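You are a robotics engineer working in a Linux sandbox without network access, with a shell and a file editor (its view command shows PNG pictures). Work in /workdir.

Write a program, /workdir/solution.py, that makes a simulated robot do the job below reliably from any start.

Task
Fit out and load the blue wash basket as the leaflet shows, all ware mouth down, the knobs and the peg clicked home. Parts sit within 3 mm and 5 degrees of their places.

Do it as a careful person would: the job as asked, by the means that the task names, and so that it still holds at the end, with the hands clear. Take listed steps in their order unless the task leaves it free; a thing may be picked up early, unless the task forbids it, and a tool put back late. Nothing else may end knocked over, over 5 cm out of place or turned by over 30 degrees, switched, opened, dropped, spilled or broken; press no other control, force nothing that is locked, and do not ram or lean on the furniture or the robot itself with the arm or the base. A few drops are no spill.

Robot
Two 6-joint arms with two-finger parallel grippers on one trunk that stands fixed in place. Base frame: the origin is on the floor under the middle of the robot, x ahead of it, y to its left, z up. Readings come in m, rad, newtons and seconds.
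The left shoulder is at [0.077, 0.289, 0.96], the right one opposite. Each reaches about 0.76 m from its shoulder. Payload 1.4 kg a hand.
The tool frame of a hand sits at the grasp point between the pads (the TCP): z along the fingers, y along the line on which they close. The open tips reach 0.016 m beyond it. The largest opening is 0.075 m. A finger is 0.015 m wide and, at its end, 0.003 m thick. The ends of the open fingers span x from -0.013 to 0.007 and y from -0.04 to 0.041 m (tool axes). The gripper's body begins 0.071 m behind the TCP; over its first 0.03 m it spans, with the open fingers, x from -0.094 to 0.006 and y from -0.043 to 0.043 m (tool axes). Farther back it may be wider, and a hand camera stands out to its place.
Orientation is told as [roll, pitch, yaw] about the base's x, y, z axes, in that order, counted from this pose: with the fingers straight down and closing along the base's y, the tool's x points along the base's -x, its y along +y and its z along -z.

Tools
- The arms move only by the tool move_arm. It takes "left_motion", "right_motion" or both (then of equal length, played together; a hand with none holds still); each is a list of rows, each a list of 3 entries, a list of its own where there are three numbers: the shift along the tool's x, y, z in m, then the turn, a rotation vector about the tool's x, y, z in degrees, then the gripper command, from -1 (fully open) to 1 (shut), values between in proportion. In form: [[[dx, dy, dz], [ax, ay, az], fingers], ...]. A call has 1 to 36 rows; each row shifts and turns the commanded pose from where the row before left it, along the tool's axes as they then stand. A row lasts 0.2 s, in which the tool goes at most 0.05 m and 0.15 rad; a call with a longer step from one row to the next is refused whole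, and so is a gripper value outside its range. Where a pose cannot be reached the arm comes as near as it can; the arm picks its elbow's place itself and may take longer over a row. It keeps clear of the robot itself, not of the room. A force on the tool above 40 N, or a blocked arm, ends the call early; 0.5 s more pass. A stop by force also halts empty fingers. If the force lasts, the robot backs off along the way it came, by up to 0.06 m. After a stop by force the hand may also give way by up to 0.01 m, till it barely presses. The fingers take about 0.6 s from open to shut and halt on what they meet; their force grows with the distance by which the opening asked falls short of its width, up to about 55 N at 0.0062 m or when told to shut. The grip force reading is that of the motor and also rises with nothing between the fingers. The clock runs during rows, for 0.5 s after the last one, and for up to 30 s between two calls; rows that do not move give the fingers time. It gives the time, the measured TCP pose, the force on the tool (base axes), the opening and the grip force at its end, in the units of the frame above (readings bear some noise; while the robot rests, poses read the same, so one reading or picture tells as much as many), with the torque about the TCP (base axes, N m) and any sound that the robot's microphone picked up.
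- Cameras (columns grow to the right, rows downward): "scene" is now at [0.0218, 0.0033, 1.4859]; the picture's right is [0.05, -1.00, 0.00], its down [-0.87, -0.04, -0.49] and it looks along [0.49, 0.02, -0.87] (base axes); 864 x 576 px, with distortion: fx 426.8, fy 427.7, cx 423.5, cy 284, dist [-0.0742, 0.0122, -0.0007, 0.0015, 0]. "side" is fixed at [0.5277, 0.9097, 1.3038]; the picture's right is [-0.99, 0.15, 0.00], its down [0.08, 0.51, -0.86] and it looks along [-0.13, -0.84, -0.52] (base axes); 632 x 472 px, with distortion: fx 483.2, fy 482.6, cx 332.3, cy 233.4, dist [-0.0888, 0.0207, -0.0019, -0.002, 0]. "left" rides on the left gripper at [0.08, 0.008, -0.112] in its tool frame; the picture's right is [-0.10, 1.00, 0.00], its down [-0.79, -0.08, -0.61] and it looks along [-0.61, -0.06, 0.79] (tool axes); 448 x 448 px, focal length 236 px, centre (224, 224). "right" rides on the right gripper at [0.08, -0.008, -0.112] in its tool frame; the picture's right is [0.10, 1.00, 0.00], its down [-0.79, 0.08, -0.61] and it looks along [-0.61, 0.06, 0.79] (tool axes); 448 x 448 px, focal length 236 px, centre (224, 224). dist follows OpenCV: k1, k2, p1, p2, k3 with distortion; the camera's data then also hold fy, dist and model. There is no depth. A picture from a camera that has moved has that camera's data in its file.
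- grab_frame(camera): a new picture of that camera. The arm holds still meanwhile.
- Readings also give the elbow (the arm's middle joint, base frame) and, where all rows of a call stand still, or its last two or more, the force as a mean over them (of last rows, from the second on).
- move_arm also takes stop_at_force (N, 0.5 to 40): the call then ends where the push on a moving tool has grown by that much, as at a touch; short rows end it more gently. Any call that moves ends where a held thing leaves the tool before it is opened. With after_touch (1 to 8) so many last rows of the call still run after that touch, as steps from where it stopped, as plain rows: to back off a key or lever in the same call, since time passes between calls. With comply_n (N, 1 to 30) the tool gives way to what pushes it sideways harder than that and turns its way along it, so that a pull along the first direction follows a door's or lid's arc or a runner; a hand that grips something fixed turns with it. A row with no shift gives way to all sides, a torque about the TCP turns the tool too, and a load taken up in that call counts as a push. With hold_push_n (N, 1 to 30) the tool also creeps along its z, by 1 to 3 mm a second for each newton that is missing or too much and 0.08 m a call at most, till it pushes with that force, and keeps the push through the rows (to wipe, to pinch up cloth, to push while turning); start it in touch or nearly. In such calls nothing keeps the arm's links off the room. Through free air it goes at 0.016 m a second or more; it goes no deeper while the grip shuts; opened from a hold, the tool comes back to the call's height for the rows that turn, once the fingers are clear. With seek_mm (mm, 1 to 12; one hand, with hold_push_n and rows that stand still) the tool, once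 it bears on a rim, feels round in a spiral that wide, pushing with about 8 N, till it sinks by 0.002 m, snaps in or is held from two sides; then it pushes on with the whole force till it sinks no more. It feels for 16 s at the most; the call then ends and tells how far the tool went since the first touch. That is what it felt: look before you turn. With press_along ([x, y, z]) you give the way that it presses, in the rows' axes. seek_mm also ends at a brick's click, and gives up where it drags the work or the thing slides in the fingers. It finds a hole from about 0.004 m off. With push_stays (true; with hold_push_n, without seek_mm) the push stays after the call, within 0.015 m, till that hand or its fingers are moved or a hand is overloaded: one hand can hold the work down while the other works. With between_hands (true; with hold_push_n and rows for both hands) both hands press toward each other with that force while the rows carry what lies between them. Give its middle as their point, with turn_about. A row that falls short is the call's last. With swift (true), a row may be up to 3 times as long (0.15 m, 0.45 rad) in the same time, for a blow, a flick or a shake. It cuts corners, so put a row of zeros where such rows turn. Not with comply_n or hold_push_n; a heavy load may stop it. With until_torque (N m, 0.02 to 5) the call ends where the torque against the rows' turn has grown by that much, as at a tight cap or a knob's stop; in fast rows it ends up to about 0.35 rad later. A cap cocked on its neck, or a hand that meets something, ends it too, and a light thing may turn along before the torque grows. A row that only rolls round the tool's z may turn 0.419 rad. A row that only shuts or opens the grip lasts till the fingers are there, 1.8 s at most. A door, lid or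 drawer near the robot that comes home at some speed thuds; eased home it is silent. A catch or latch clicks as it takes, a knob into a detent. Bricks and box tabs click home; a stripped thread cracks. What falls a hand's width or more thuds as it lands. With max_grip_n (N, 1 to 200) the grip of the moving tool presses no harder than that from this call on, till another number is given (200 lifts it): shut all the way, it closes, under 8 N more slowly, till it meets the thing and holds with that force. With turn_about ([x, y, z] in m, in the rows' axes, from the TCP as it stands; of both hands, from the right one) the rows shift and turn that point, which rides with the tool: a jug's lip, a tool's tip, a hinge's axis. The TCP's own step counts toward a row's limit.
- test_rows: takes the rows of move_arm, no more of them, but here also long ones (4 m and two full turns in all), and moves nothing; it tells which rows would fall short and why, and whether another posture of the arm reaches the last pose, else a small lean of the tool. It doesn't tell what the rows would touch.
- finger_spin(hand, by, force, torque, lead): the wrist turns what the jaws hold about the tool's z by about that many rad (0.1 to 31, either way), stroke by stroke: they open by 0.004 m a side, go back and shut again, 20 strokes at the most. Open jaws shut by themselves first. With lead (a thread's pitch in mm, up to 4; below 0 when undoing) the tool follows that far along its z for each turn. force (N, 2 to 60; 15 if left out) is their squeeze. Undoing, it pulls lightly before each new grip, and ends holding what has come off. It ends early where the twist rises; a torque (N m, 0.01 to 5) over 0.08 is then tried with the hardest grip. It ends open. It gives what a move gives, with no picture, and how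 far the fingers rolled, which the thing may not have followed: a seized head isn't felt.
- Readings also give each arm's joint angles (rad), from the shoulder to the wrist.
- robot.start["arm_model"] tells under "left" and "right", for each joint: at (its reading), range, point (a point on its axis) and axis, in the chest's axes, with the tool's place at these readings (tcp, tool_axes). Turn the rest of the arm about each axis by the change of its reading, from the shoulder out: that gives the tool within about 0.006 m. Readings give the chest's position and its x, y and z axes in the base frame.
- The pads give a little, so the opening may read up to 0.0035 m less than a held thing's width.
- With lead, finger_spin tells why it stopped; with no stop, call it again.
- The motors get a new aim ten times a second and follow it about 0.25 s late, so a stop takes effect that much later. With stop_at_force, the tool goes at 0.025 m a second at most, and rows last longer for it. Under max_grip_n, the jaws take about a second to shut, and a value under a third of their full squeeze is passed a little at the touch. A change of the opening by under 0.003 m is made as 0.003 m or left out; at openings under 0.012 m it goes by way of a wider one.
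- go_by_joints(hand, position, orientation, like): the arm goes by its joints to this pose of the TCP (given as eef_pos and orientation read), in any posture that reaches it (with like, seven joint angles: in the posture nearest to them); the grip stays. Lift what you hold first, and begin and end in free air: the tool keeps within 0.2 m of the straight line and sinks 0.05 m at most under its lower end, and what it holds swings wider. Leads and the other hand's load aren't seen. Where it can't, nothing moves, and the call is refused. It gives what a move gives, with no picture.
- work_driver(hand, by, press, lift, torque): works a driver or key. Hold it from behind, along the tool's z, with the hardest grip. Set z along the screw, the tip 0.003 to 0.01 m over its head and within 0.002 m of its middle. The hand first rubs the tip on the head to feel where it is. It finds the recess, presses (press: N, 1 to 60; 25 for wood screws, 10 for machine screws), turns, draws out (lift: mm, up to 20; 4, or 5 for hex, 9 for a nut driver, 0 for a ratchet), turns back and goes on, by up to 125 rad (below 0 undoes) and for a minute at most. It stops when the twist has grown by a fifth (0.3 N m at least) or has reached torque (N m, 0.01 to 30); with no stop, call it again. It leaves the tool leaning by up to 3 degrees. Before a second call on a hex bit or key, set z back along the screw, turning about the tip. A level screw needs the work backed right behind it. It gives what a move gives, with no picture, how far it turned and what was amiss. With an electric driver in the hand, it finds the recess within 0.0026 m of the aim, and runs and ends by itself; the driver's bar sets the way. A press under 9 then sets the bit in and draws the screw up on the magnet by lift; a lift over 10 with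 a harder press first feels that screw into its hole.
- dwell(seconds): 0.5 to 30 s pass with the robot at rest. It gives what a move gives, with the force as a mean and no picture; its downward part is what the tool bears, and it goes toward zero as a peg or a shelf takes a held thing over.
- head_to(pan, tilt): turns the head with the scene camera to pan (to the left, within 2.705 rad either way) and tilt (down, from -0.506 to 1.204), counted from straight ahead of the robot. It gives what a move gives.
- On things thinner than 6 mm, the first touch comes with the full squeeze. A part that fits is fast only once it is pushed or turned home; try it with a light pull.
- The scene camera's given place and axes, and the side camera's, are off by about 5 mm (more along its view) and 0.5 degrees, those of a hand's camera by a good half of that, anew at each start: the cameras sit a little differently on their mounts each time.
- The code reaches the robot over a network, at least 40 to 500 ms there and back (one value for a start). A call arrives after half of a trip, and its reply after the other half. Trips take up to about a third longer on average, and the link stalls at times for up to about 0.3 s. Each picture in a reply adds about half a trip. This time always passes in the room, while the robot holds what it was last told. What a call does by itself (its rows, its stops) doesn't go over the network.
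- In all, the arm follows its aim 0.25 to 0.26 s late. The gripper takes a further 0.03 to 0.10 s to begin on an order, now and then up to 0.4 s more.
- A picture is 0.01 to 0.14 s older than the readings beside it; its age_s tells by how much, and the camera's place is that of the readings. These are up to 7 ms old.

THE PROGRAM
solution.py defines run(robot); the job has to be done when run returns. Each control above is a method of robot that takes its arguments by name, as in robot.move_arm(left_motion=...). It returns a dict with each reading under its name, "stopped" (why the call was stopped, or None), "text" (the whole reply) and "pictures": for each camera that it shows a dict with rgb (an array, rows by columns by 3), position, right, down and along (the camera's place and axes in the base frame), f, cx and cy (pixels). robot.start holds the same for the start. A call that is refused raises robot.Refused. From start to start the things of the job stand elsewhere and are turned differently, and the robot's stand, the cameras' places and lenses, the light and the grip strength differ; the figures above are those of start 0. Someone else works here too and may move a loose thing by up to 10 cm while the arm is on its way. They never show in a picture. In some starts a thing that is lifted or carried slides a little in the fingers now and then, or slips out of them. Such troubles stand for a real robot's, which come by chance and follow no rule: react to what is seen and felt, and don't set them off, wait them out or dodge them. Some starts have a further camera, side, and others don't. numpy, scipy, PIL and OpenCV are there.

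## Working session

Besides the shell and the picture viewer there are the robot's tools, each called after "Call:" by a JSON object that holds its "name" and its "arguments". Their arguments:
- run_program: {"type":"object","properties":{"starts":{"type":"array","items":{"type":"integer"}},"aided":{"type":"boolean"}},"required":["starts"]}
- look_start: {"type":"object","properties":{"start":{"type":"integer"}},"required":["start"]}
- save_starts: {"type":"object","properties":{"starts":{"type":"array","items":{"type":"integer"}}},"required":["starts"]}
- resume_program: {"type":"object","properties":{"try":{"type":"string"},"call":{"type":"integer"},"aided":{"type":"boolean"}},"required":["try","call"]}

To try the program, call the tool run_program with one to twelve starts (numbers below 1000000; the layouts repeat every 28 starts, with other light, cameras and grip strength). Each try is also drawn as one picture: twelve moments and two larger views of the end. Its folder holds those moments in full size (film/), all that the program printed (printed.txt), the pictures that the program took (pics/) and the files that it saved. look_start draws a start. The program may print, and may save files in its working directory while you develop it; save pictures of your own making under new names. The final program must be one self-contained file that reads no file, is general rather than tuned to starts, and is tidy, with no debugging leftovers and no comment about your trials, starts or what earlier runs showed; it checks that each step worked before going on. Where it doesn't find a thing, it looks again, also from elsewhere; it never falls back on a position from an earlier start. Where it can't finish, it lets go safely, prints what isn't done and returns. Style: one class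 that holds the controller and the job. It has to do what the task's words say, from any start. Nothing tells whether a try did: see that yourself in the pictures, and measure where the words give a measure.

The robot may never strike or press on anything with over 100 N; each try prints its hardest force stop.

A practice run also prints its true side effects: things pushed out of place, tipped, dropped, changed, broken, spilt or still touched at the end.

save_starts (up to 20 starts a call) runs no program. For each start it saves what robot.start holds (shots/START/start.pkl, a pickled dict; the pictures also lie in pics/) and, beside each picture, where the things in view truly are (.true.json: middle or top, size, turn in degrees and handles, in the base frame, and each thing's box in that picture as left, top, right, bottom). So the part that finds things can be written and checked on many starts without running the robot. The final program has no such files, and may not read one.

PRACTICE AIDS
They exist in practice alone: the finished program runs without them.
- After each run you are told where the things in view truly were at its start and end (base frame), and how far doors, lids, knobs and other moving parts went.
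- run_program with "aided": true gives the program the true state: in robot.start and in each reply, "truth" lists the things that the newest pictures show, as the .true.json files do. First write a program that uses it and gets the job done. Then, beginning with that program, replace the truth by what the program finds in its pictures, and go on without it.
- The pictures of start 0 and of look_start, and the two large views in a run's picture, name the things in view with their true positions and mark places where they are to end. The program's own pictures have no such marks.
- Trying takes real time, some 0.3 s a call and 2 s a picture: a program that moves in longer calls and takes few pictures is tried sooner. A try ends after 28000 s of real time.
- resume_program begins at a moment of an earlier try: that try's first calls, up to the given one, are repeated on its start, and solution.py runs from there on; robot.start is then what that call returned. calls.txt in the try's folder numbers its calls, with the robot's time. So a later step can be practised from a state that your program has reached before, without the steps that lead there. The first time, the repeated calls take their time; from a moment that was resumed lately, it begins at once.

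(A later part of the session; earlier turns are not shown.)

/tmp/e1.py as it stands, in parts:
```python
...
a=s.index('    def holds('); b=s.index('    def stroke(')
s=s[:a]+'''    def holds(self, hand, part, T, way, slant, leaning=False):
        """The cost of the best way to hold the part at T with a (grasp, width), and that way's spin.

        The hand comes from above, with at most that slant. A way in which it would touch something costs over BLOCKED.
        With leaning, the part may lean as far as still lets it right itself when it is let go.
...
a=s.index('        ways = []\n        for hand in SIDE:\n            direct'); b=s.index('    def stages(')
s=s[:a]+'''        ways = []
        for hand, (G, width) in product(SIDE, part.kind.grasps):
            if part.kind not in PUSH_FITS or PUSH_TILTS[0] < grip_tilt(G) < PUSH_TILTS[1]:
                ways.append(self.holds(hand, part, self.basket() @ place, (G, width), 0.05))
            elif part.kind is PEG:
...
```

Call:
{"name": "run_program", "arguments": {"starts": [395,396,398,399,401,402,404,405]}}

```text
start 395: the program ran to its end; ended at 1619 s after 871 calls; force stops 0; side effects: none; picture: runs/040_start395/film.png
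truly, at the start (base frame, m): wash basket middle [0.504, 0.067, 0.789], turned 4.0 degrees; lower divider middle [0.45, 0.345, 0.767], turned -90.0 degrees; upper divider middle [0.518, 0.345, 0.767], turned -90.0 degrees; lower divider middle [0.484, 0.345, 0.767], turned -90.0 degrees; upper divider middle [0.552, 0.345, 0.767], turned -90.0 degrees; sauce pot middle [0.623, -0.247, 0.779], turned -90.0 degrees; sauce pot middle [0.54, -0.165, 0.779], turned -90.0 degrees; sauce pot middle [0.706, -0.33, 0.779], turned -90.0 degrees; tasting cup middle [0.54, -0.331, 0.781], turned -90.0 degrees; tasting cup middle [0.706, -0.164, 0.781], turned -90.0 degrees; tasting cup middle [0.54, -0.248, 0.781], turned -90.0 degrees; milk pot middle [0.623, -0.33, 0.779], turned -90.0 degrees; milk pot middle [0.623, -0.164, 0.779], turned -90.0 degrees; milk pot middle [0.706, -0.247, 0.779], turned -90.0 degrees; hold-down grid middle [0.683, 0.424, 0.761], turned -77.0 degrees; lock knob middle [0.453, -0.137, 0.758], turned -14.0 degrees
truly, at the end (base frame, m): wash basket middle [0.488, 0.026, 0.789], turned -88.0 degrees; lower divider middle [0.465, 0.025, 0.767], turned 92.0 degrees; upper divider middle [0.497, 0.059, 0.767], turned -178.0 degrees; lower divider middle [0.53, 0.028, 0.767], turned 92.0 degrees; upper divider middle [0.499, -0.006, 0.767], turned -178.0 degrees; sauce pot middle [0.56, 0.094, 0.779], turned -59.0 degrees; sauce pot middle [0.563, 0.03, 0.779], turned -68.0 degrees; sauce pot middle [0.566, -0.035, 0.779], turned -48.0 degrees; tasting cup middle [0.496, 0.093, 0.781], turned -38.0 degrees; tasting cup middle [0.501, -0.037, 0.781], turned -148.0 degrees; tasting cup middle [0.498, 0.027, 0.781], turned -58.0 degrees; milk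 pot middle [0.431, 0.091, 0.779], turned -37.0 degrees; milk pot middle [0.433, 0.023, 0.779], turned -68.0 degrees; milk pot middle [0.434, -0.04, 0.779], turned 31.0 degrees; hold-down grid middle [0.499, 0.026, 0.833], turned -88.0 degrees; lock knob middle [0.494, 0.138, 0.835], turned 4.0 degrees

start 396: the program ran to its end; ended at 1921 s after 920 calls; force stops 0; side effects: none; picture: runs/040_start396/film.png
truly, at the start (base frame, m): wash basket middle [0.493, 0.07, 0.789], turned -90.0 degrees; lower divider middle [0.349, 0.424, 0.767], turned -93.0 degrees; upper divider middle [0.417, 0.42, 0.767], turned -93.0 degrees; lower divider middle [0.383, 0.422, 0.767], turned -93.0 degrees; upper divider middle [0.451, 0.418, 0.767], turned -93.0 degrees; sauce pot middle [0.518, -0.21, 0.779], turned -90.0 degrees; sauce pot middle [0.435, -0.127, 0.779], turned -90.0 degrees; sauce pot middle [0.601, -0.293, 0.779], turned -90.0 degrees; tasting cup middle [0.435, -0.293, 0.781], turned -90.0 degrees; tasting cup middle [0.601, -0.127, 0.781], turned -90.0 degrees; tasting cup middle [0.435, -0.21, 0.781], turned -90.0 degrees; milk pot middle [0.518, -0.293, 0.779], turned -90.0 degrees; milk pot middle [0.518, -0.127, 0.779], turned -90.0 degrees; milk pot middle [0.601, -0.21, 0.779], turned -90.0 degrees; hold-down grid middle [0.564, 0.411, 0.761], turned -93.0 degrees; lock knob middle [0.33, -0.07, 0.75], turned -86.0 degrees
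truly, at the end (base frame, m): wash basket middle [0.398, 0.067, 0.789], turned -90.0 degrees; lower divider middle [0.44, 0.067, 0.767], turned 90.0 degrees; upper divider middle [0.408, 0.1, 0.767], turned -180.0 degrees; lower divider middle [0.375, 0.068, 0.767], turned 90.0 degrees; upper divider middle [0.408, 0.034, 0.767], turned 180.0 degrees; sauce pot middle [0.474, 0.068, 0.779], turned -63.0 degrees; sauce pot middle [0.472, 0.132, 0.779], turned -79.0 degrees; sauce pot middle [0.473, 0.003, 0.779], turned -49.0 degrees; tasting cup middle [0.408, 0.133, 0.781], turned -32.0 degrees; tasting cup middle [0.408, 0.003, 0.781], turned -141.0 degrees; tasting cup middle [0.408, 0.067, 0.781], turned -52.0 degrees; milk pot middle [0.343, 0.131, 0.779], turned -40.0 degrees; milk pot middle [0.343, 0.068, 0.779], turned -59.0 degrees; milk pot middle [0.344, 0.003, 0.779], turned -41.0 degrees; hold-down grid middle [0.408, 0.067, 0.833], turned -90.0 degrees; lock knob middle [0.408, 0.179, 0.835], turned -9.0 degrees

start 398: the program ran to its end; ended at 1639 s after 892 calls; force stops 0; side effects: none; picture: runs/040_start398/film.png
truly, at the start (base frame, m): wash basket middle [0.508, 0.126, 0.789], turned -78.0 degrees; lower divider middle [0.413, 0.427, 0.767], turned -88.0 degrees; upper divider middle [0.481, 0.43, 0.767], turned -88.0 degrees; lower divider middle [0.447, 0.428, 0.767], turned -88.0 degrees; upper divider middle [0.515, 0.431, 0.767], turned -88.0 degrees; sauce pot middle [0.568, -0.16, 0.779], turned -90.0 degrees; sauce pot middle [0.485, -0.077, 0.779], turned -90.0 degrees; sauce pot middle [0.651, -0.243, 0.779], turned -90.0 degrees; tasting cup middle [0.485, -0.243, 0.781], turned -90.0 degrees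; tasting cup middle [0.651, -0.077, 0.781], turned -90.0 degrees; tasting cup middle [0.485, -0.16, 0.781], turned -90.0 degrees; milk pot middle [0.568, -0.243, 0.779], turned -90.0 degrees; milk pot middle [0.568, -0.077, 0.779], turned -90.0 degrees; milk pot middle [0.651, -0.16, 0.779], turned -90.0 degrees; hold-down grid middle [0.628, 0.435, 0.761], turned -88.0 degrees; lock knob middle [0.393, -0.053, 0.758], turned 31.0 degrees
truly, at the end (base frame, m): wash basket middle [0.433, 0.098, 0.789], turned -90.0 degrees; lower divider middle [0.476, 0.098, 0.767], turned 90.0 degrees; upper divider middle [0.443, 0.131, 0.767], turned 180.0 degrees; lower divider middle [0.411, 0.098, 0.767], turned 90.0 degrees; upper divider middle [0.444, 0.065, 0.767], turned 180.0 degrees; sauce pot middle [0.509, 0.098, 0.779], turned -52.0 degrees; sauce pot middle [0.507, 0.163, 0.779], turned -89.0 degrees; sauce pot middle [0.51, 0.034, 0.779], turned -51.0 degrees; tasting cup middle [0.445, 0.164, 0.781], turned -53.0 degrees; tasting cup middle [0.444, 0.033, 0.781], turned -149.0 degrees; tasting cup middle [0.444, 0.098, 0.781], turned -49.0 degrees; milk pot middle [0.378, 0.162, 0.779], turned -51.0 degrees; milk pot middle [0.379, 0.098, 0.779], turned -69.0 degrees; milk pot middle [0.379, 0.033, 0.779], turned -51.0 degrees; hold-down grid middle [0.444, 0.098, 0.833], turned -90.0 degrees; lock knob middle [0.444, 0.21, 0.835], turned 122.0 degrees

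start 399: the program ran to its end; ended at 1649 s after 780 calls; force stops 0; side effects: none; picture: runs/040_start399/film.png
truly, at the start (base frame, m): wash basket middle [0.472, 0.168, 0.789], turned 16.0 degrees; lower divider middle [0.367, 0.488, 0.767], turned -90.0 degrees; upper divider middle [0.435, 0.488, 0.767], turned -90.0 degrees; lower divider middle [0.401, 0.488, 0.767], turned -90.0 degrees; upper divider middle [0.469, 0.488, 0.767], turned -90.0 degrees; sauce pot middle [0.518, -0.156, 0.779], turned -88.0 degrees; sauce pot middle [0.433, -0.076, 0.779], turned -88.0 degrees; sauce pot middle [0.603, -0.237, 0.779], turned -88.0 degrees; tasting cup middle [0.437, -0.241, 0.781], turned -88.0 degrees; tasting cup middle [0.599, -0.071, 0.781], turned -88.0 degrees; tasting cup middle [0.435, -0.159, 0.781], turned -88.0 degrees; milk pot middle [0.52, -0.239, 0.779], turned -88.0 degrees; milk pot middle [0.516, -0.073, 0.779], turned -88.0 degrees; milk pot middle [0.601, -0.154, 0.779], turned -88.0 degrees; hold-down grid middle [0.582, 0.487, 0.761], turned -90.0 degrees; lock knob middle [0.525, -0.293, 0.754], turned 3.0 degrees
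truly, at the end (base frame, m): wash basket middle [0.39, 0.105, 0.789], turned -88.0 degrees; lower divider middle [0.433, 0.106, 0.767], turned 92.0 degrees; upper divider middle [0.399, 0.138, 0.767], turned -179.0 degrees; lower divider middle [0.367, 0.104, 0.767], turned 92.0 degrees; upper divider middle [0.401, 0.072, 0.767], turned -178.0 degrees; sauce pot middle [0.464, 0.105, 0.779], turned -67.0 degrees; sauce pot middle [0.464, 0.172, 0.779], turned -75.0 degrees; sauce pot middle [0.466, 0.041, 0.779], turned 34.0 degrees; tasting cup middle [0.4, 0.104, 0.781], turned -50.0 degrees; tasting cup middle [0.403, 0.039, 0.781], turned -138.0 degrees; tasting cup middle [0.399, 0.171, 0.781], turned -55.0 degrees; milk pot middle [0.334, 0.168, 0.779], turned -38.0 degrees; milk pot middle [0.336, 0.103, 0.779], turned -68.0 degrees; milk pot middle [0.336, 0.039, 0.779], turned -27.0 degrees; hold-down grid middle [0.401, 0.105, 0.833], turned -88.0 degrees; lock knob middle [0.403, -0.007, 0.835], turned 64.0 degrees

start 401: the program ran to its end; ended at 1969 s after 917 calls; force stops 0; side effects: none; picture: runs/040_start401/film.png
truly, at the start (base frame, m): wash basket middle [0.463, 0.037, 0.789], turned -177.0 degrees; lower divider middle [0.413, 0.355, 0.767], turned -91.0 degrees; upper divider middle [0.481, 0.354, 0.767], turned -91.0 degrees; lower divider middle [0.447, 0.355, 0.767], turned -91.0 degrees; upper divider middle [0.515, 0.354, 0.767], turned -91.0 degrees; sauce pot middle [0.568, -0.26, 0.779], turned -90.0 degrees; sauce pot middle [0.485, -0.177, 0.779], turned -90.0 degrees; sauce pot middle [0.651, -0.343, 0.779], turned -90.0 degrees; tasting cup middle [0.485, -0.343, 0.781], turned -90.0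 degrees; tasting cup middle [0.651, -0.177, 0.781], turned -90.0 degrees; tasting cup middle [0.485, -0.26, 0.781], turned -90.0 degrees; milk pot middle [0.568, -0.343, 0.779], turned -90.0 degrees; milk pot middle [0.568, -0.177, 0.779], turned -90.0 degrees; milk pot middle [0.651, -0.26, 0.779], turned -90.0 degrees; hold-down grid middle [0.696, 0.368, 0.761], turned 178.0 degrees; lock knob middle [0.41, -0.177, 0.758], turned -90.0 degrees
truly, at the end (base frame, m): wash basket middle [0.427, 0.004, 0.789], turned -92.0 degrees; lower divider middle [0.469, 0.002, 0.767], turned 88.0 degrees; upper divider middle [0.438, 0.037, 0.767], turned 178.0 degrees; lower divider middle [0.404, 0.005, 0.767], turned 88.0 degrees; upper divider middle [0.435, -0.029, 0.767], turned 178.0 degrees; sauce pot middle [0.504, 0.067, 0.779], turned -57.0 degrees; sauce pot middle [0.502, 0.0, 0.779], turned -65.0 degrees; sauce pot middle [0.5, -0.064, 0.779], turned -53.0 degrees; tasting cup middle [0.436, 0.003, 0.781], turned -34.0 degrees; tasting cup middle [0.435, -0.063, 0.781], turned -157.0 degrees; tasting cup middle [0.439, 0.068, 0.781], turned -34.0 degrees; milk pot middle [0.373, 0.007, 0.779], turned -29.0 degrees; milk pot middle [0.375, 0.071, 0.779], turned -53.0 degrees; milk pot middle [0.369, -0.058, 0.779], turned -132.0 degrees; hold-down grid middle [0.438, 0.003, 0.833], turned 88.0 degrees; lock knob middle [0.441, 0.115, 0.835], turned -62.0 degrees

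start 402: the program ran to its end; ended at 1738 s after 842 calls; force stops 0; side effects: none; picture: runs/040_start402/film.png
truly, at the start (base frame, m): wash basket middle [0.371, 0.125, 0.789], turned -6.0 degrees; lower divider middle [0.308, 0.473, 0.767], turned -95.0 degrees; upper divider middle [0.376, 0.468, 0.767], turned -95.0 degrees; lower divider middle [0.342, 0.47, 0.767], turned -95.0 degrees; upper divider middle [0.41, 0.465, 0.767], turned -95.0 degrees; sauce pot middle [0.468, -0.16, 0.779], turned -90.0 degrees; sauce pot middle [0.385, -0.077, 0.779], turned -90.0 degrees; sauce pot middle [0.551, -0.243, 0.779], turned -90.0 degrees; tasting cup middle [0.385, -0.243, 0.781], turned -90.0 degrees; tasting cup middle [0.551, -0.077, 0.781], turned -90.0 degrees; tasting cup middle [0.385, -0.16, 0.781], turned -90.0 degrees; milk pot middle [0.468, -0.243, 0.779], turned -90.0 degrees; milk pot middle [0.468, -0.077, 0.779], turned -90.0 degrees; milk pot middle [0.551, -0.16, 0.779], turned -90.0 degrees; hold-down grid middle [0.57, 0.519, 0.761], turned -101.0 degrees; lock knob middle [0.279, -0.075, 0.758], turned -16.0 degrees
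truly, at the end (base frame, m): wash basket middle [0.388, 0.099, 0.789], turned -87.0 degrees; lower divider middle [0.431, 0.101, 0.767], turned 93.0 degrees; upper divider middle [0.397, 0.133, 0.767], turned -177.0 degrees; lower divider middle [0.366, 0.098, 0.767], turned 93.0 degrees; upper divider middle [0.4, 0.067, 0.767], turned -177.0 degrees; sauce pot middle [0.464, 0.104, 0.779], turned -67.0 degrees; sauce pot middle [0.459, 0.167, 0.779], turned -76.0 degrees; sauce pot middle [0.466, 0.037, 0.779], turned -48.0 degrees; tasting cup middle [0.396, 0.166, 0.781], turned -52.0 degrees; tasting cup middle [0.403, 0.035, 0.781], turned -98.0 degrees; tasting cup middle [0.399, 0.101, 0.781], turned -66.0 degrees; milk pot middle [0.335, 0.097, 0.779], turned -41.0 degrees; milk pot middle [0.331, 0.16, 0.779], turned -66.0 degrees; milk pot middle [0.336, 0.033, 0.779], turned -46.0 degrees; hold-down grid middle [0.399, 0.099, 0.833], turned -87.0 degrees; lock knob middle [0.394, 0.211, 0.836], turned 33.0 degrees

start 404: the program ran to its end; ended at 1912 s after 1062 calls; force stops 0; side effects: none; picture: runs/040_start404/film.png
truly, at the start (base frame, m): wash basket middle [0.487, 0.144, 0.789], turned 115.0 degrees; lower divider middle [0.4, 0.445, 0.767], turned -90.0 degrees; upper divider middle [0.468, 0.445, 0.767], turned -90.0 degrees; lower divider middle [0.434, 0.445, 0.767], turned -90.0 degrees; upper divider middle [0.502, 0.445, 0.767], turned -90.0 degrees; sauce pot middle [0.568, -0.16, 0.779], turned -90.0 degrees; sauce pot middle [0.485, -0.077, 0.779], turned -90.0 degrees; sauce pot middle [0.651, -0.243, 0.779], turned -90.0 degrees; tasting cup middle [0.485, -0.243, 0.781], turned -90.0 degrees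; tasting cup middle [0.651, -0.077, 0.781], turned -90.0 degrees; tasting cup middle [0.485, -0.16, 0.781], turned -90.0 degrees; milk pot middle [0.568, -0.243, 0.779], turned -90.0 degrees; milk pot middle [0.568, -0.077, 0.779], turned -90.0 degrees; milk pot middle [0.651, -0.16, 0.779], turned -90.0 degrees; hold-down grid middle [0.664, 0.507, 0.761], turned 103.0 degrees; lock knob middle [0.361, -0.087, 0.75], turned 59.0 degrees
truly, at the end (base frame, m): wash basket middle [0.418, 0.101, 0.789], turned -93.0 degrees; lower divider middle [0.461, 0.098, 0.767], turned 87.0 degrees; upper divider middle [0.431, 0.133, 0.767], turned 177.0 degrees; lower divider middle [0.395, 0.102, 0.767], turned 87.0 degrees; upper divider middle [0.427, 0.067, 0.767], turned 177.0 degrees; sauce pot middle [0.494, 0.097, 0.779], turned -65.0 degrees; sauce pot middle [0.498, 0.162, 0.779], turned -91.0 degrees; sauce pot middle [0.489, 0.031, 0.779], turned 27.0 degrees; tasting cup middle [0.432, 0.166, 0.781], turned -54.0 degrees; tasting cup middle [0.425, 0.035, 0.781], turned 100.0 degrees; tasting cup middle [0.429, 0.101, 0.781], turned -71.0 degrees; milk pot middle [0.367, 0.169, 0.779], turned -56.0 degrees; milk pot middle [0.363, 0.105, 0.779], turned -69.0 degrees; milk pot middle [0.36, 0.038, 0.779], turned 25.0 degrees; hold-down grid middle [0.429, 0.099, 0.833], turned 87.0 degrees; lock knob middle [0.435, 0.212, 0.835], turned 46.0 degrees

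start 405: the program ran to its end; ended at 2037 s after 894 calls; force stops 0; side effects: none; picture: runs/040_start405/film.png
truly, at the start (base frame, m): wash basket middle [0.459, 0.142, 0.789], turned 21.0 degrees; lower divider middle [0.301, 0.453, 0.767], turned -92.0 degrees; upper divider middle [0.369, 0.45, 0.767], turned -92.0 degrees; lower divider middle [0.335, 0.452, 0.767], turned -92.0 degrees; upper divider middle [0.403, 0.449, 0.767], turned -92.0 degrees; sauce pot middle [0.468, -0.16, 0.779], turned -90.0 degrees; sauce pot middle [0.385, -0.077, 0.779], turned -90.0 degrees; sauce pot middle [0.551, -0.243, 0.779], turned -90.0 degrees; tasting cup middle [0.385, -0.243, 0.781], turned -90.0 degrees; tasting cup middle [0.551, -0.077, 0.781], turned -90.0 degrees; tasting cup middle [0.385, -0.16, 0.781], turned -90.0 degrees; milk pot middle [0.468, -0.243, 0.779], turned -90.0 degrees; milk pot middle [0.468, -0.077, 0.779], turned -90.0 degrees; milk pot middle [0.551, -0.16, 0.779], turned -90.0 degrees; hold-down grid middle [0.598, 0.502, 0.761], turned -19.0 degrees; lock knob middle [0.257, -0.054, 0.751], turned 76.0 degrees
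truly, at the end (base frame, m): wash basket middle [0.396, 0.11, 0.789], turned -89.0 degrees; lower divider middle [0.439, 0.111, 0.767], turned 91.0 degrees; upper divider middle [0.405, 0.143, 0.767], turned -179.0 degrees; lower divider middle [0.373, 0.109, 0.767], turned 91.0 degrees; upper divider middle [0.407, 0.077, 0.767], turned -179.0 degrees; sauce pot middle [0.472, 0.112, 0.779], turned -60.0 degrees; sauce pot middle [0.47, 0.176, 0.779], turned -158.0 degrees; sauce pot middle [0.472, 0.047, 0.779], turned -53.0 degrees; tasting cup middle [0.406, 0.11, 0.781], turned -50.0 degrees; tasting cup middle [0.408, 0.044, 0.781], turned -98.0 degrees; tasting cup middle [0.404, 0.174, 0.781], turned -59.0 degrees; milk pot middle [0.341, 0.109, 0.779], turned -49.0 degrees; milk pot middle [0.34, 0.174, 0.779], turned -68.0 degrees; milk pot middle [0.343, 0.043, 0.779], turned -37.0 degrees; hold-down grid middle [0.407, 0.11, 0.833], turned -89.0 degrees; lock knob middle [0.409, -0.001, 0.835], turned -97.0 degrees
```

```bash
cd /workdir; for s in 395 396 398 399 401 402 404 405; do echo "$s printed: [$(cat runs/040_start$s/printed.txt)] snaps: $(grep -ci 'snap\|click' runs/040_start$s/calls.txt) thuds: $(grep -ci thud runs/040_start$s/calls.txt)"; done; ls runs/040_start395 runs/040_start395/film; tail -3 runs/040_start395/calls.txt | cut -c1-300; python3 -c "
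from PIL import Image
print(Image.open('runs/040_start395/film.png').size)"
```

```text
395 printed: [] snaps: 0 thuds: 0
396 printed: [] snaps: 0 thuds: 0
398 printed: [] snaps: 0 thuds: 0
399 printed: [] snaps: 0 thuds: 0
401 printed: [] snaps: 0 thuds: 0
402 printed: [] snaps: 0 thuds: 0
404 printed: [] snaps: 0 thuds: 0
405 printed: [] snaps: 0 thuds: 0
runs/040_start395:
calls.txt
film
film.png
pics
printed.txt
solution.py

runs/040_start395/film:
00_0s.png
01_42s.png
02_96s.png
03_172s.png
04_255s.png
05_395s.png
06_552s.png
07_837s.png
08_982s.png
09_1150s.png
10_1419s.png
11_1619s.png
869 1609.0 s move_arm
870 1613.6 s move_arm
871 1618.9 s move_arm
(1280, 1000)
```

View /workdir/runs/040_start395/film.png

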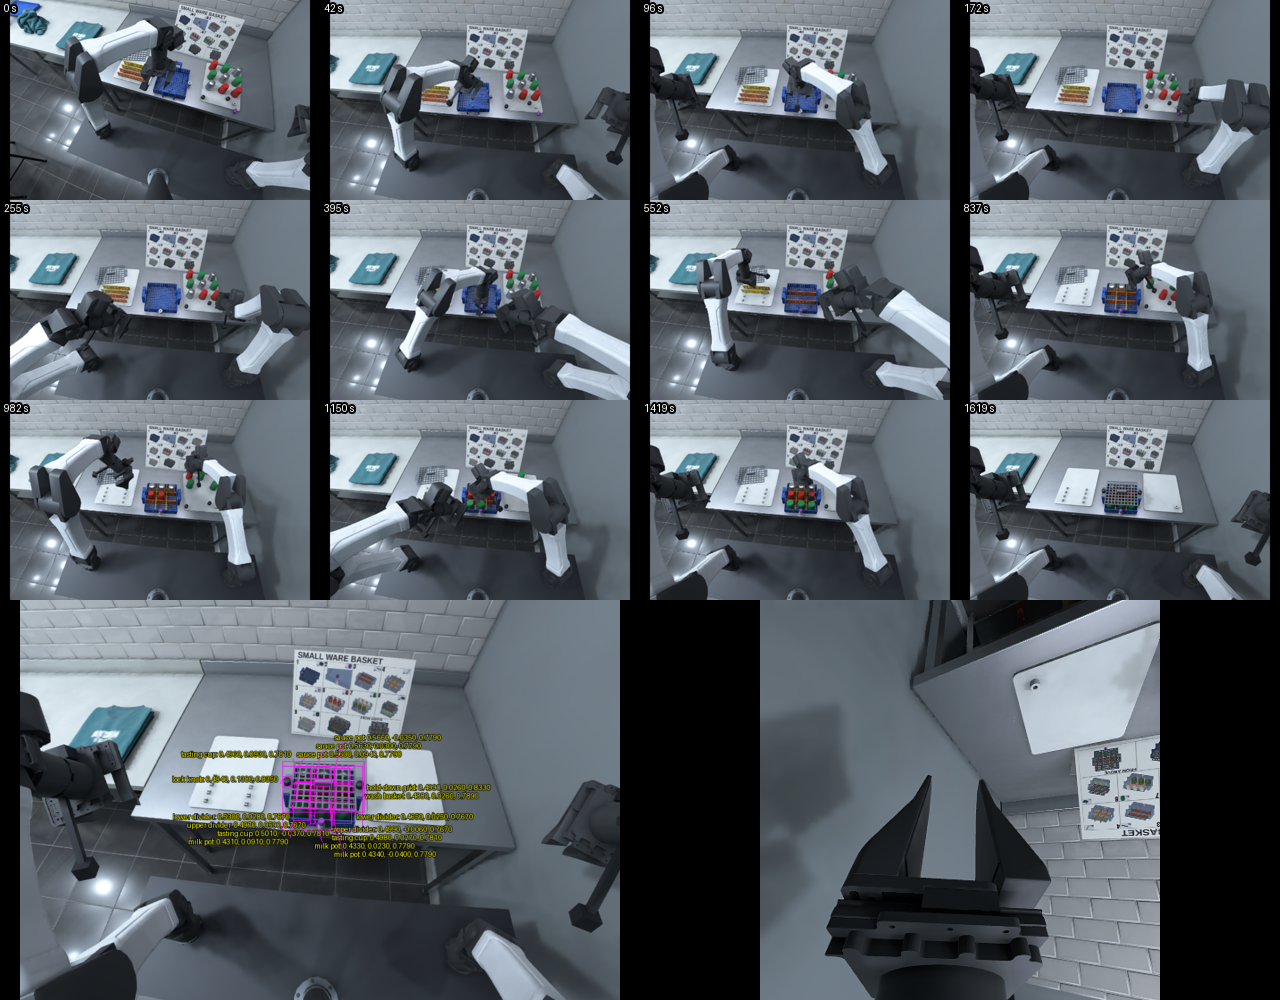

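```bash
cd /workdir; cat > dev/ends.py <<'E'
import numpy as np,sys
D={
395:(-88,[(465,25),(497,59),(530,28),(499,-6)],[(560,94),(563,30),(566,-35),(496,93),(501,-37),(498,27),(431,91),(433,23),(434,-40)],(499,26),(494,138)),
396:(-90,[(440,67),(408,100),(375,68),(408,34)],[(474,68),(472,132),(473,3),(408,133),(408,3),(408,67),(343,131),(343,68),(344,3)],(408,67),(408,179)),
398:(-90,[(476,98),(443,131),(411,98),(444,65)],[(509,98),(507,163),(510,34),(445,164),(444,33),(444,98),(378,162),(379,98),(379,33)],(444,98),(444,210)),
399:(-88,[(433,106),(399,138),(367,104),(401,72)],[(464,105),(464,172),(466,41),(400,104),(403,39),(399,171),(334,168),(336,103),(336,39)],(401,105),(403,-7)),
401:(-92,[(469,2),(438,37),(404,5),(435,-29)],[(504,67),(502,0),(500,-64),(436,3),(435,-63),(439,68),(373,7),(375,71),(369,-58)],(438,3),(441,115)),
402:(-87,[(431,101),(397,133),(366,98),(400,67)],[(464,104),(459,167),(466,37),(396,166),(403,35),(399,101),(335,97),(331,160),(336,33)],(399,99),(394,211)),
404:(-93,[(461,98),(431,133),(395,102),(427,67)],[(494,97),(498,162),(489,31),(432,166),(425,35),(429,101),(367,169),(363,105),(360,38)],(429,99),(435,212)),
405:(-89,[(439,111),(405,143),(373,109),(407,77)],[(472,112),(470,176),(472,47),(406,110),(408,44),(404,174),(341,109),(340,174),(343,43)],(407,110),(409,-1)),
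}
def check(s,yaw,div,ware,grid,knob):
    c=np.mean(div,0); a=np.radians(yaw+90); R=np.array([[np.cos(a),-np.sin(a)],[np.sin(a),np.cos(a)]])
    w=(np.array(ware)-c)@R; off=np.linalg.norm(w-65*np.round(w/65),axis=1)
    print(s,'ware max %.1f'%off.max(),'rows',np.round(w[:,0]/65).astype(int),'grid %.1f'%np.linalg.norm(grid-c),'knob',np.round((knob-c)@R,1))
if __name__=='__main__':
    for s,v in D.items(): check(s,*v)
E
python3 dev/ends.py; cat > dev/endpics.py <<'E'
import sys,glob,cv2,numpy as np
ims=[]
for d in sys.argv[1:]:
    im=cv2.imread(sorted(glob.glob(d+'/film/*.png'))[-1]); h=cv2.cvtColor(im,cv2.COLOR_BGR2HSV)
    m=((h[...,0]>103)&(h[...,0]<120)&(h[...,1]>150)&(h[...,2]>40)).astype(np.uint8); m=cv2.dilate(m,np.ones((15,15)))
    n,l,st,ce=cv2.connectedComponentsWithStats(m); k=1+st[1:,4].argmax(); x,y=(st[k,:2]+st[k,2:4]/2).astype(int)
    c=cv2.getRectSubPix(im,(150,130),(float(x),float(y-8))); c=(255*(c/255.)**0.7).astype(np.uint8)
    c=cv2.resize(c,None,fx=2.7,fy=2.7,interpolation=cv2.INTER_CUBIC); cv2.putText(c,d[-3:],(3,16),0,.6,(0,255,255),1); ims.append(c)
while len(ims)%4: ims.append(ims[0]*0)
cv2.imwrite('/workdir/v/a.png',np.vstack([np.hstack(ims[i:i+4]) for i in range(0,len(ims),4)]))
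E
python3 dev/endpics.py runs/040_start*
```

```text
395 ware max 1.9 rows [ 1  1  1  0  0  0 -1 -1 -1] grid 1.3 knob [1.000e-01 1.116e+02]
396 ware max 1.5 rows [ 1  1  1  0  0  0 -1 -1 -1] grid 0.4 knob [  0.2 111.8]
398 ware max 1.8 rows [ 1  1  1  0  0  0 -1 -1 -1] grid 0.5 knob [  0.5 112. ]
399 ware max 2.5 rows [ 1  1  1  0  0  0 -1 -1 -1] grid 1.0 knob [  -0.9 -112. ]
401 ware max 1.9 rows [ 1  1  1  0  0  0 -1 -1 -1] grid 1.7 knob [  0.6 111.3]
402 ware max 1.9 rows [ 1  1  1  0  0  0 -1 -1 -1] grid 0.9 knob [  1.3 111.3]
404 ware max 1.7 rows [ 1  1  1  0  0  0 -1 -1 -1] grid 1.1 knob [  0.6 112.2]
405 ware max 1.3 rows [ 1  1  1  0  0  0 -1 -1 -1] grid 1.0 knob [   1.1 -111. ]
```

View /workdir/v/a.png

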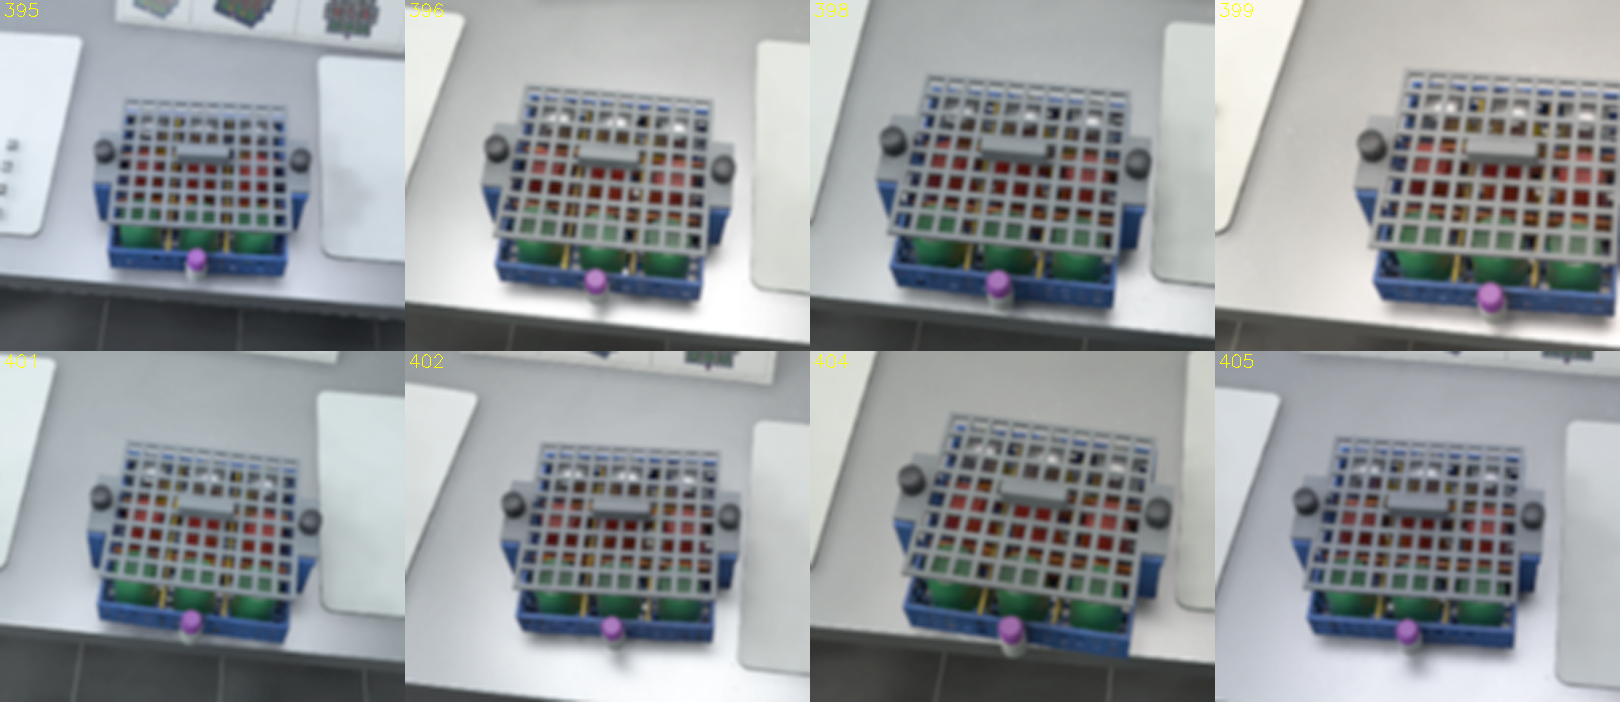

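```bash
cd /workdir; grep -n -i "trial\|start [0-9]\|earlier run\|debug\|todo\|truth\|layout\|practice\|aided\|pickle\|imwrite\|seen in\|was found\|runs\b" solution.py; grep -n "^\s*#" solution.py | grep -v -- "-----" | cut -c1-150; cmp solution.py runs/040_start395/solution.py && echo same; wc -l solution.py
```

```text
757:    """The ways in which a part can lie or lean on other things; a divider's length runs about as in the pose like."""
145:# A box is (x0, x1, y0, y1, z0, z1), a round is (x, y, z0, z1, r0, r1) and an
146:# edge point is (place, tangent, outward direction), all in the thing's frame.
249:# Sections of a finger from the tip up: z, x of the back edge, x of the front edge, thickness.
297:# The basket's frame lies on the table under its middle, x toward a handle, the socket at -y.
320:# The trays' frames lie on the table under the middle of the ware and of the dividers.
328:# Room that the hands keep out of: the table, the robot's stand and, from the ware tray, the leaflet and the wall.
333:# A part's frame lies in its middle (the peg's in the middle of its head), z up as it is to end.
438:# Ways to take hold of the basket, by a wall or by the end of a handle, each with the opening that it needs.
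452:# The tilts of a grasp in which a peg or knob is pushed home: from, to and best.
949:        # The filter's state: each arm's joint offsets and shift, then the basket's x, y and turn.
same
2271 solution.py
```

Call:
{"name": "run_program", "arguments": {"starts": [407,412,413,415]}}

```text
start 407: the program ran to its end; ended at 1972 s after 861 calls; force stops 0; side effects: none; picture: runs/041_start407/film.png
truly, at the start (base frame, m): wash basket middle [0.426, 0.02, 0.789], turned -3.0 degrees; lower divider middle [0.36, 0.308, 0.767], turned -90.0 degrees; upper divider middle [0.428, 0.307, 0.767], turned -90.0 degrees; lower divider middle [0.394, 0.307, 0.767], turned -90.0 degrees; upper divider middle [0.462, 0.307, 0.767], turned -90.0 degrees; sauce pot middle [0.518, -0.26, 0.779], turned -90.0 degrees; sauce pot middle [0.435, -0.177, 0.779], turned -90.0 degrees; sauce pot middle [0.601, -0.343, 0.779], turned -90.0 degrees; tasting cup middle [0.435, -0.343, 0.781], turned -90.0 degrees; tasting cup middle [0.601, -0.177, 0.781], turned -90.0 degrees; tasting cup middle [0.435, -0.26, 0.781], turned -90.0 degrees; milk pot middle [0.518, -0.343, 0.779], turned -90.0 degrees; milk pot middle [0.518, -0.177, 0.779], turned -90.0 degrees; milk pot middle [0.601, -0.26, 0.779], turned -90.0 degrees; hold-down grid middle [0.575, 0.307, 0.761], turned -90.0 degrees; lock knob middle [0.314, -0.133, 0.754], turned -63.0 degrees
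truly, at the end (base frame, m): wash basket middle [0.393, 0.004, 0.789], turned -90.0 degrees; lower divider middle [0.436, 0.004, 0.767], turned -90.0 degrees; upper divider middle [0.403, 0.037, 0.767], turned 0.0 degrees; lower divider middle [0.37, 0.004, 0.767], turned -90.0 degrees; upper divider middle [0.404, -0.029, 0.767], turned 0.0 degrees; sauce pot middle [0.468, 0.004, 0.779], turned -59.0 degrees; sauce pot middle [0.468, 0.07, 0.779], turned -70.0 degrees; sauce pot middle [0.468, -0.061, 0.779], turned -39.0 degrees; tasting cup middle [0.404, 0.005, 0.781], turned -41.0 degrees; tasting cup middle [0.404, -0.06, 0.781], turned -142.0 degrees; tasting cup middle [0.403, 0.068, 0.781], turned -146.0 degrees; milk pot middle [0.339, -0.061, 0.779], turned -135.0 degrees; milk pot middle [0.337, 0.068, 0.779], turned -58.0 degrees; milk pot middle [0.338, 0.004, 0.779], turned -38.0 degrees; hold-down grid middle [0.404, 0.003, 0.833], turned -89.0 degrees; lock knob middle [0.404, -0.107, 0.835], turned -159.0 degrees

start 412: the program ran to its end; ended at 1635 s after 853 calls; force stops 0; side effects: none; picture: runs/041_start412/film.png
truly, at the start (base frame, m): wash basket middle [0.521, 0.035, 0.789], turned -96.0 degrees; lower divider middle [0.4, 0.345, 0.767], turned -90.0 degrees; upper divider middle [0.468, 0.345, 0.767], turned -90.0 degrees; lower divider middle [0.434, 0.345, 0.767], turned -90.0 degrees; upper divider middle [0.502, 0.345, 0.767], turned -90.0 degrees; sauce pot middle [0.568, -0.26, 0.779], turned -90.0 degrees; sauce pot middle [0.485, -0.177, 0.779], turned -90.0 degrees; sauce pot middle [0.651, -0.343, 0.779], turned -90.0 degrees; tasting cup middle [0.485, -0.343, 0.781], turned -90.0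 degrees; tasting cup middle [0.651, -0.177, 0.781], turned -90.0 degrees; tasting cup middle [0.485, -0.26, 0.781], turned -90.0 degrees; milk pot middle [0.568, -0.343, 0.779], turned -90.0 degrees; milk pot middle [0.568, -0.177, 0.779], turned -90.0 degrees; milk pot middle [0.651, -0.26, 0.779], turned -90.0 degrees; hold-down grid middle [0.63, 0.36, 0.761], turned 92.0 degrees; lock knob middle [0.369, -0.117, 0.751], turned 24.0 degrees
truly, at the end (base frame, m): wash basket middle [0.441, 0.019, 0.789], turned -91.0 degrees; lower divider middle [0.484, 0.019, 0.767], turned 89.0 degrees; upper divider middle [0.452, 0.052, 0.767], turned 179.0 degrees; lower divider middle [0.418, 0.02, 0.767], turned 90.0 degrees; upper divider middle [0.452, -0.014, 0.767], turned 179.0 degrees; sauce pot middle [0.516, -0.047, 0.779], turned 1.0 degrees; sauce pot middle [0.518, 0.082, 0.779], turned -70.0 degrees; sauce pot middle [0.517, 0.019, 0.779], turned -38.0 degrees; tasting cup middle [0.452, 0.02, 0.781], turned -42.0 degrees; tasting cup middle [0.449, -0.046, 0.781], turned -152.0 degrees; tasting cup middle [0.453, 0.083, 0.781], turned -42.0 degrees; milk pot middle [0.387, 0.084, 0.779], turned -33.0 degrees; milk pot middle [0.386, 0.019, 0.779], turned -54.0 degrees; milk pot middle [0.387, -0.045, 0.779], turned -48.0 degrees; hold-down grid middle [0.452, 0.02, 0.833], turned 89.0 degrees; lock knob middle [0.45, -0.093, 0.835], turned -48.0 degrees

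start 413: the program ran to its end; ended at 1728 s after 860 calls; force stops 0; side effects: none; picture: runs/041_start413/film.png
truly, at the start (base frame, m): wash basket middle [0.517, 0.035, 0.789], turned 177.0 degrees; lower divider middle [0.407, 0.381, 0.767], turned -93.0 degrees; upper divider middle [0.475, 0.377, 0.767], turned -93.0 degrees; lower divider middle [0.441, 0.379, 0.767], turned -93.0 degrees; upper divider middle [0.509, 0.376, 0.767], turned -93.0 degrees; sauce pot middle [0.568, -0.26, 0.779], turned -90.0 degrees; sauce pot middle [0.485, -0.177, 0.779], turned -90.0 degrees; sauce pot middle [0.651, -0.343, 0.779], turned -90.0 degrees; tasting cup middle [0.485, -0.343, 0.781], turned -90.0 degrees; tasting cup middle [0.651, -0.177, 0.781], turned -90.0 degrees; tasting cup middle [0.485, -0.26, 0.781], turned -90.0 degrees; milk pot middle [0.568, -0.343, 0.779], turned -90.0 degrees; milk pot middle [0.568, -0.177, 0.779], turned -90.0 degrees; milk pot middle [0.651, -0.26, 0.779], turned -90.0 degrees; hold-down grid middle [0.68, 0.424, 0.761], turned -165.0 degrees; lock knob middle [0.364, -0.177, 0.754], turned -12.0 degrees
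truly, at the end (base frame, m): wash basket middle [0.432, -0.002, 0.789], turned -91.0 degrees; lower divider middle [0.475, -0.002, 0.767], turned 89.0 degrees; upper divider middle [0.442, 0.031, 0.767], turned 179.0 degrees; lower divider middle [0.409, -0.001, 0.767], turned 89.0 degrees; upper divider middle [0.442, -0.034, 0.767], turned 179.0 degrees; sauce pot middle [0.509, -0.002, 0.779], turned -53.0 degrees; sauce pot middle [0.509, 0.063, 0.779], turned -51.0 degrees; sauce pot middle [0.507, -0.068, 0.779], turned 29.0 degrees; tasting cup middle [0.442, 0.063, 0.781], turned -23.0 degrees; tasting cup middle [0.441, -0.067, 0.781], turned -153.0 degrees; tasting cup middle [0.441, -0.002, 0.781], turned -50.0 degrees; milk pot middle [0.378, 0.064, 0.779], turned -41.0 degrees; milk pot middle [0.378, -0.002, 0.779], turned -53.0 degrees; milk pot middle [0.376, -0.066, 0.779], turned -43.0 degrees; hold-down grid middle [0.443, -0.002, 0.833], turned 89.0 degrees; lock knob middle [0.444, 0.11, 0.835], turned 13.0 degrees

start 415: the program ran to its end; ended at 1561 s after 888 calls; force stops 0; side effects: none; picture: runs/041_start415/film.png
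truly, at the start (base frame, m): wash basket middle [0.482, -0.012, 0.789], turned 149.0 degrees; lower divider middle [0.415, 0.298, 0.767], turned -90.0 degrees; upper divider middle [0.483, 0.298, 0.767], turned -90.0 degrees; lower divider middle [0.449, 0.298, 0.767], turned -90.0 degrees; upper divider middle [0.517, 0.298, 0.767], turned -90.0 degrees; sauce pot middle [0.568, -0.31, 0.779], turned -90.0 degrees; sauce pot middle [0.485, -0.227, 0.779], turned -90.0 degrees; sauce pot middle [0.651, -0.393, 0.779], turned -90.0 degrees; tasting cup middle [0.485, -0.393, 0.781], turned -90.0 degrees; tasting cup middle [0.651, -0.227, 0.781], turned -90.0 degrees; tasting cup middle [0.485, -0.31, 0.781], turned -90.0 degrees; milk pot middle [0.568, -0.393, 0.779], turned -90.0 degrees; milk pot middle [0.568, -0.227, 0.779], turned -90.0 degrees; milk pot middle [0.651, -0.31, 0.779], turned -90.0 degrees; hold-down grid middle [0.663, 0.342, 0.761], turned -88.0 degrees; lock knob middle [0.41, -0.227, 0.758], turned -90.0 degrees
truly, at the end (base frame, m): wash basket middle [0.433, -0.002, 0.789], turned -92.0 degrees; lower divider middle [0.41, -0.001, 0.767], turned -92.0 degrees; upper divider middle [0.444, 0.031, 0.767], turned -2.0 degrees; lower divider middle [0.475, -0.003, 0.767], turned -92.0 degrees; upper divider middle [0.442, -0.035, 0.767], turned -2.0 degrees; sauce pot middle [0.508, -0.003, 0.779], turned -52.0 degrees; sauce pot middle [0.508, 0.061, 0.779], turned -64.0 degrees; sauce pot middle [0.505, -0.069, 0.779], turned -40.0 degrees; tasting cup middle [0.444, -0.001, 0.781], turned -42.0 degrees; tasting cup middle [0.439, -0.068, 0.781], turned -155.0 degrees; tasting cup middle [0.446, 0.063, 0.781], turned -29.0 degrees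; milk pot middle [0.378, -0.001, 0.779], turned -34.0 degrees; milk pot middle [0.379, 0.063, 0.779], turned -50.0 degrees; milk pot middle [0.377, -0.066, 0.779], turned -44.0 degrees; hold-down grid middle [0.444, -0.003, 0.833], turned -92.0 degrees; lock knob middle [0.446, 0.109, 0.835], turned 164.0 degrees
```

```bash
cd /workdir; for s in 407 412 413 415; do echo "$s printed: [$(cat runs/041_start$s/printed.txt)]"; done; cd dev; python3 - <<'E'
from ends import check
check(407,-90,[(436,4),(403,37),(370,4),(404,-29)],[(468,4),(468,70),(468,-61),(404,5),(404,-60),(403,68),(339,-61),(337,68),(338,4)],(404,3),(404,-107))
check(412,-91,[(484,19),(452,52),(418,20),(452,-14)],[(516,-47),(518,82),(517,19),(452,20),(449,-46),(453,83),(387,84),(386,19),(387,-45)],(452,20),(450,-93))
check(413,-91,[(475,-2),(442,31),(409,-1),(442,-34)],[(509,-2),(509,63),(507,-68),(442,63),(441,-67),(441,-2),(378,64),(378,-2),(376,-66)],(443,-2),(444,110))
check(415,-92,[(410,-1),(444,31),(475,-3),(442,-35)],[(508,-3),(508,61),(505,-69),(444,-1),(439,-68),(446,63),(378,-1),(379,63),(377,-66)],(444,-3),(446,109))
E
cd ..; python3 dev/endpics.py runs/041_start*; cat runs/04[01]_start*/calls.txt | sed 's/^[0-9]* [0-9.]* s //' | sort | uniq -c | sort -rn | head; cmp solution.py runs/041_start407/solution.py && echo same
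```

```text
407 printed: []
412 printed: []
413 printed: []
415 printed: []
407 ware max 1.6 rows [ 1  1  1  0  0  0 -1 -1 -1] grid 1.2 knob [   0.8 -111. ]
412 ware max 1.7 rows [ 1  1  1  0  0  0 -1 -1 -1] grid 0.9 knob [   0.5 -112.3]
413 ware max 2.1 rows [ 1  1  1  0  0  0 -1 -1 -1] grid 1.1 knob [1.000e-01 1.115e+02]
415 ware max 2.5 rows [ 1  1  1  0  0  0 -1 -1 -1] grid 1.6 knob [ -0.6 111. ]
   7995 move_arm
   2545 grab_frame
     55 go_by_joints
     45 head_to
same
```

View /workdir/v/a.png

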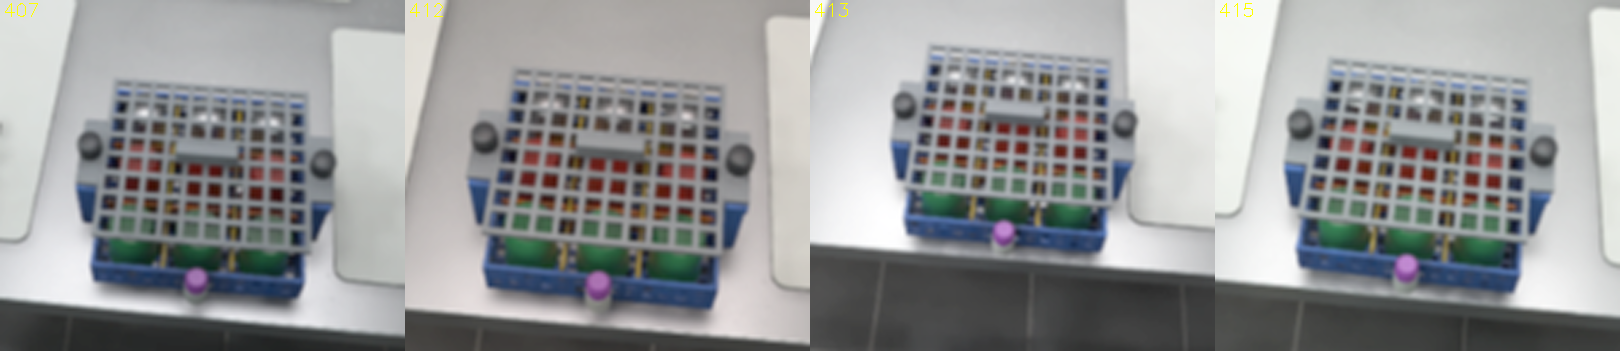

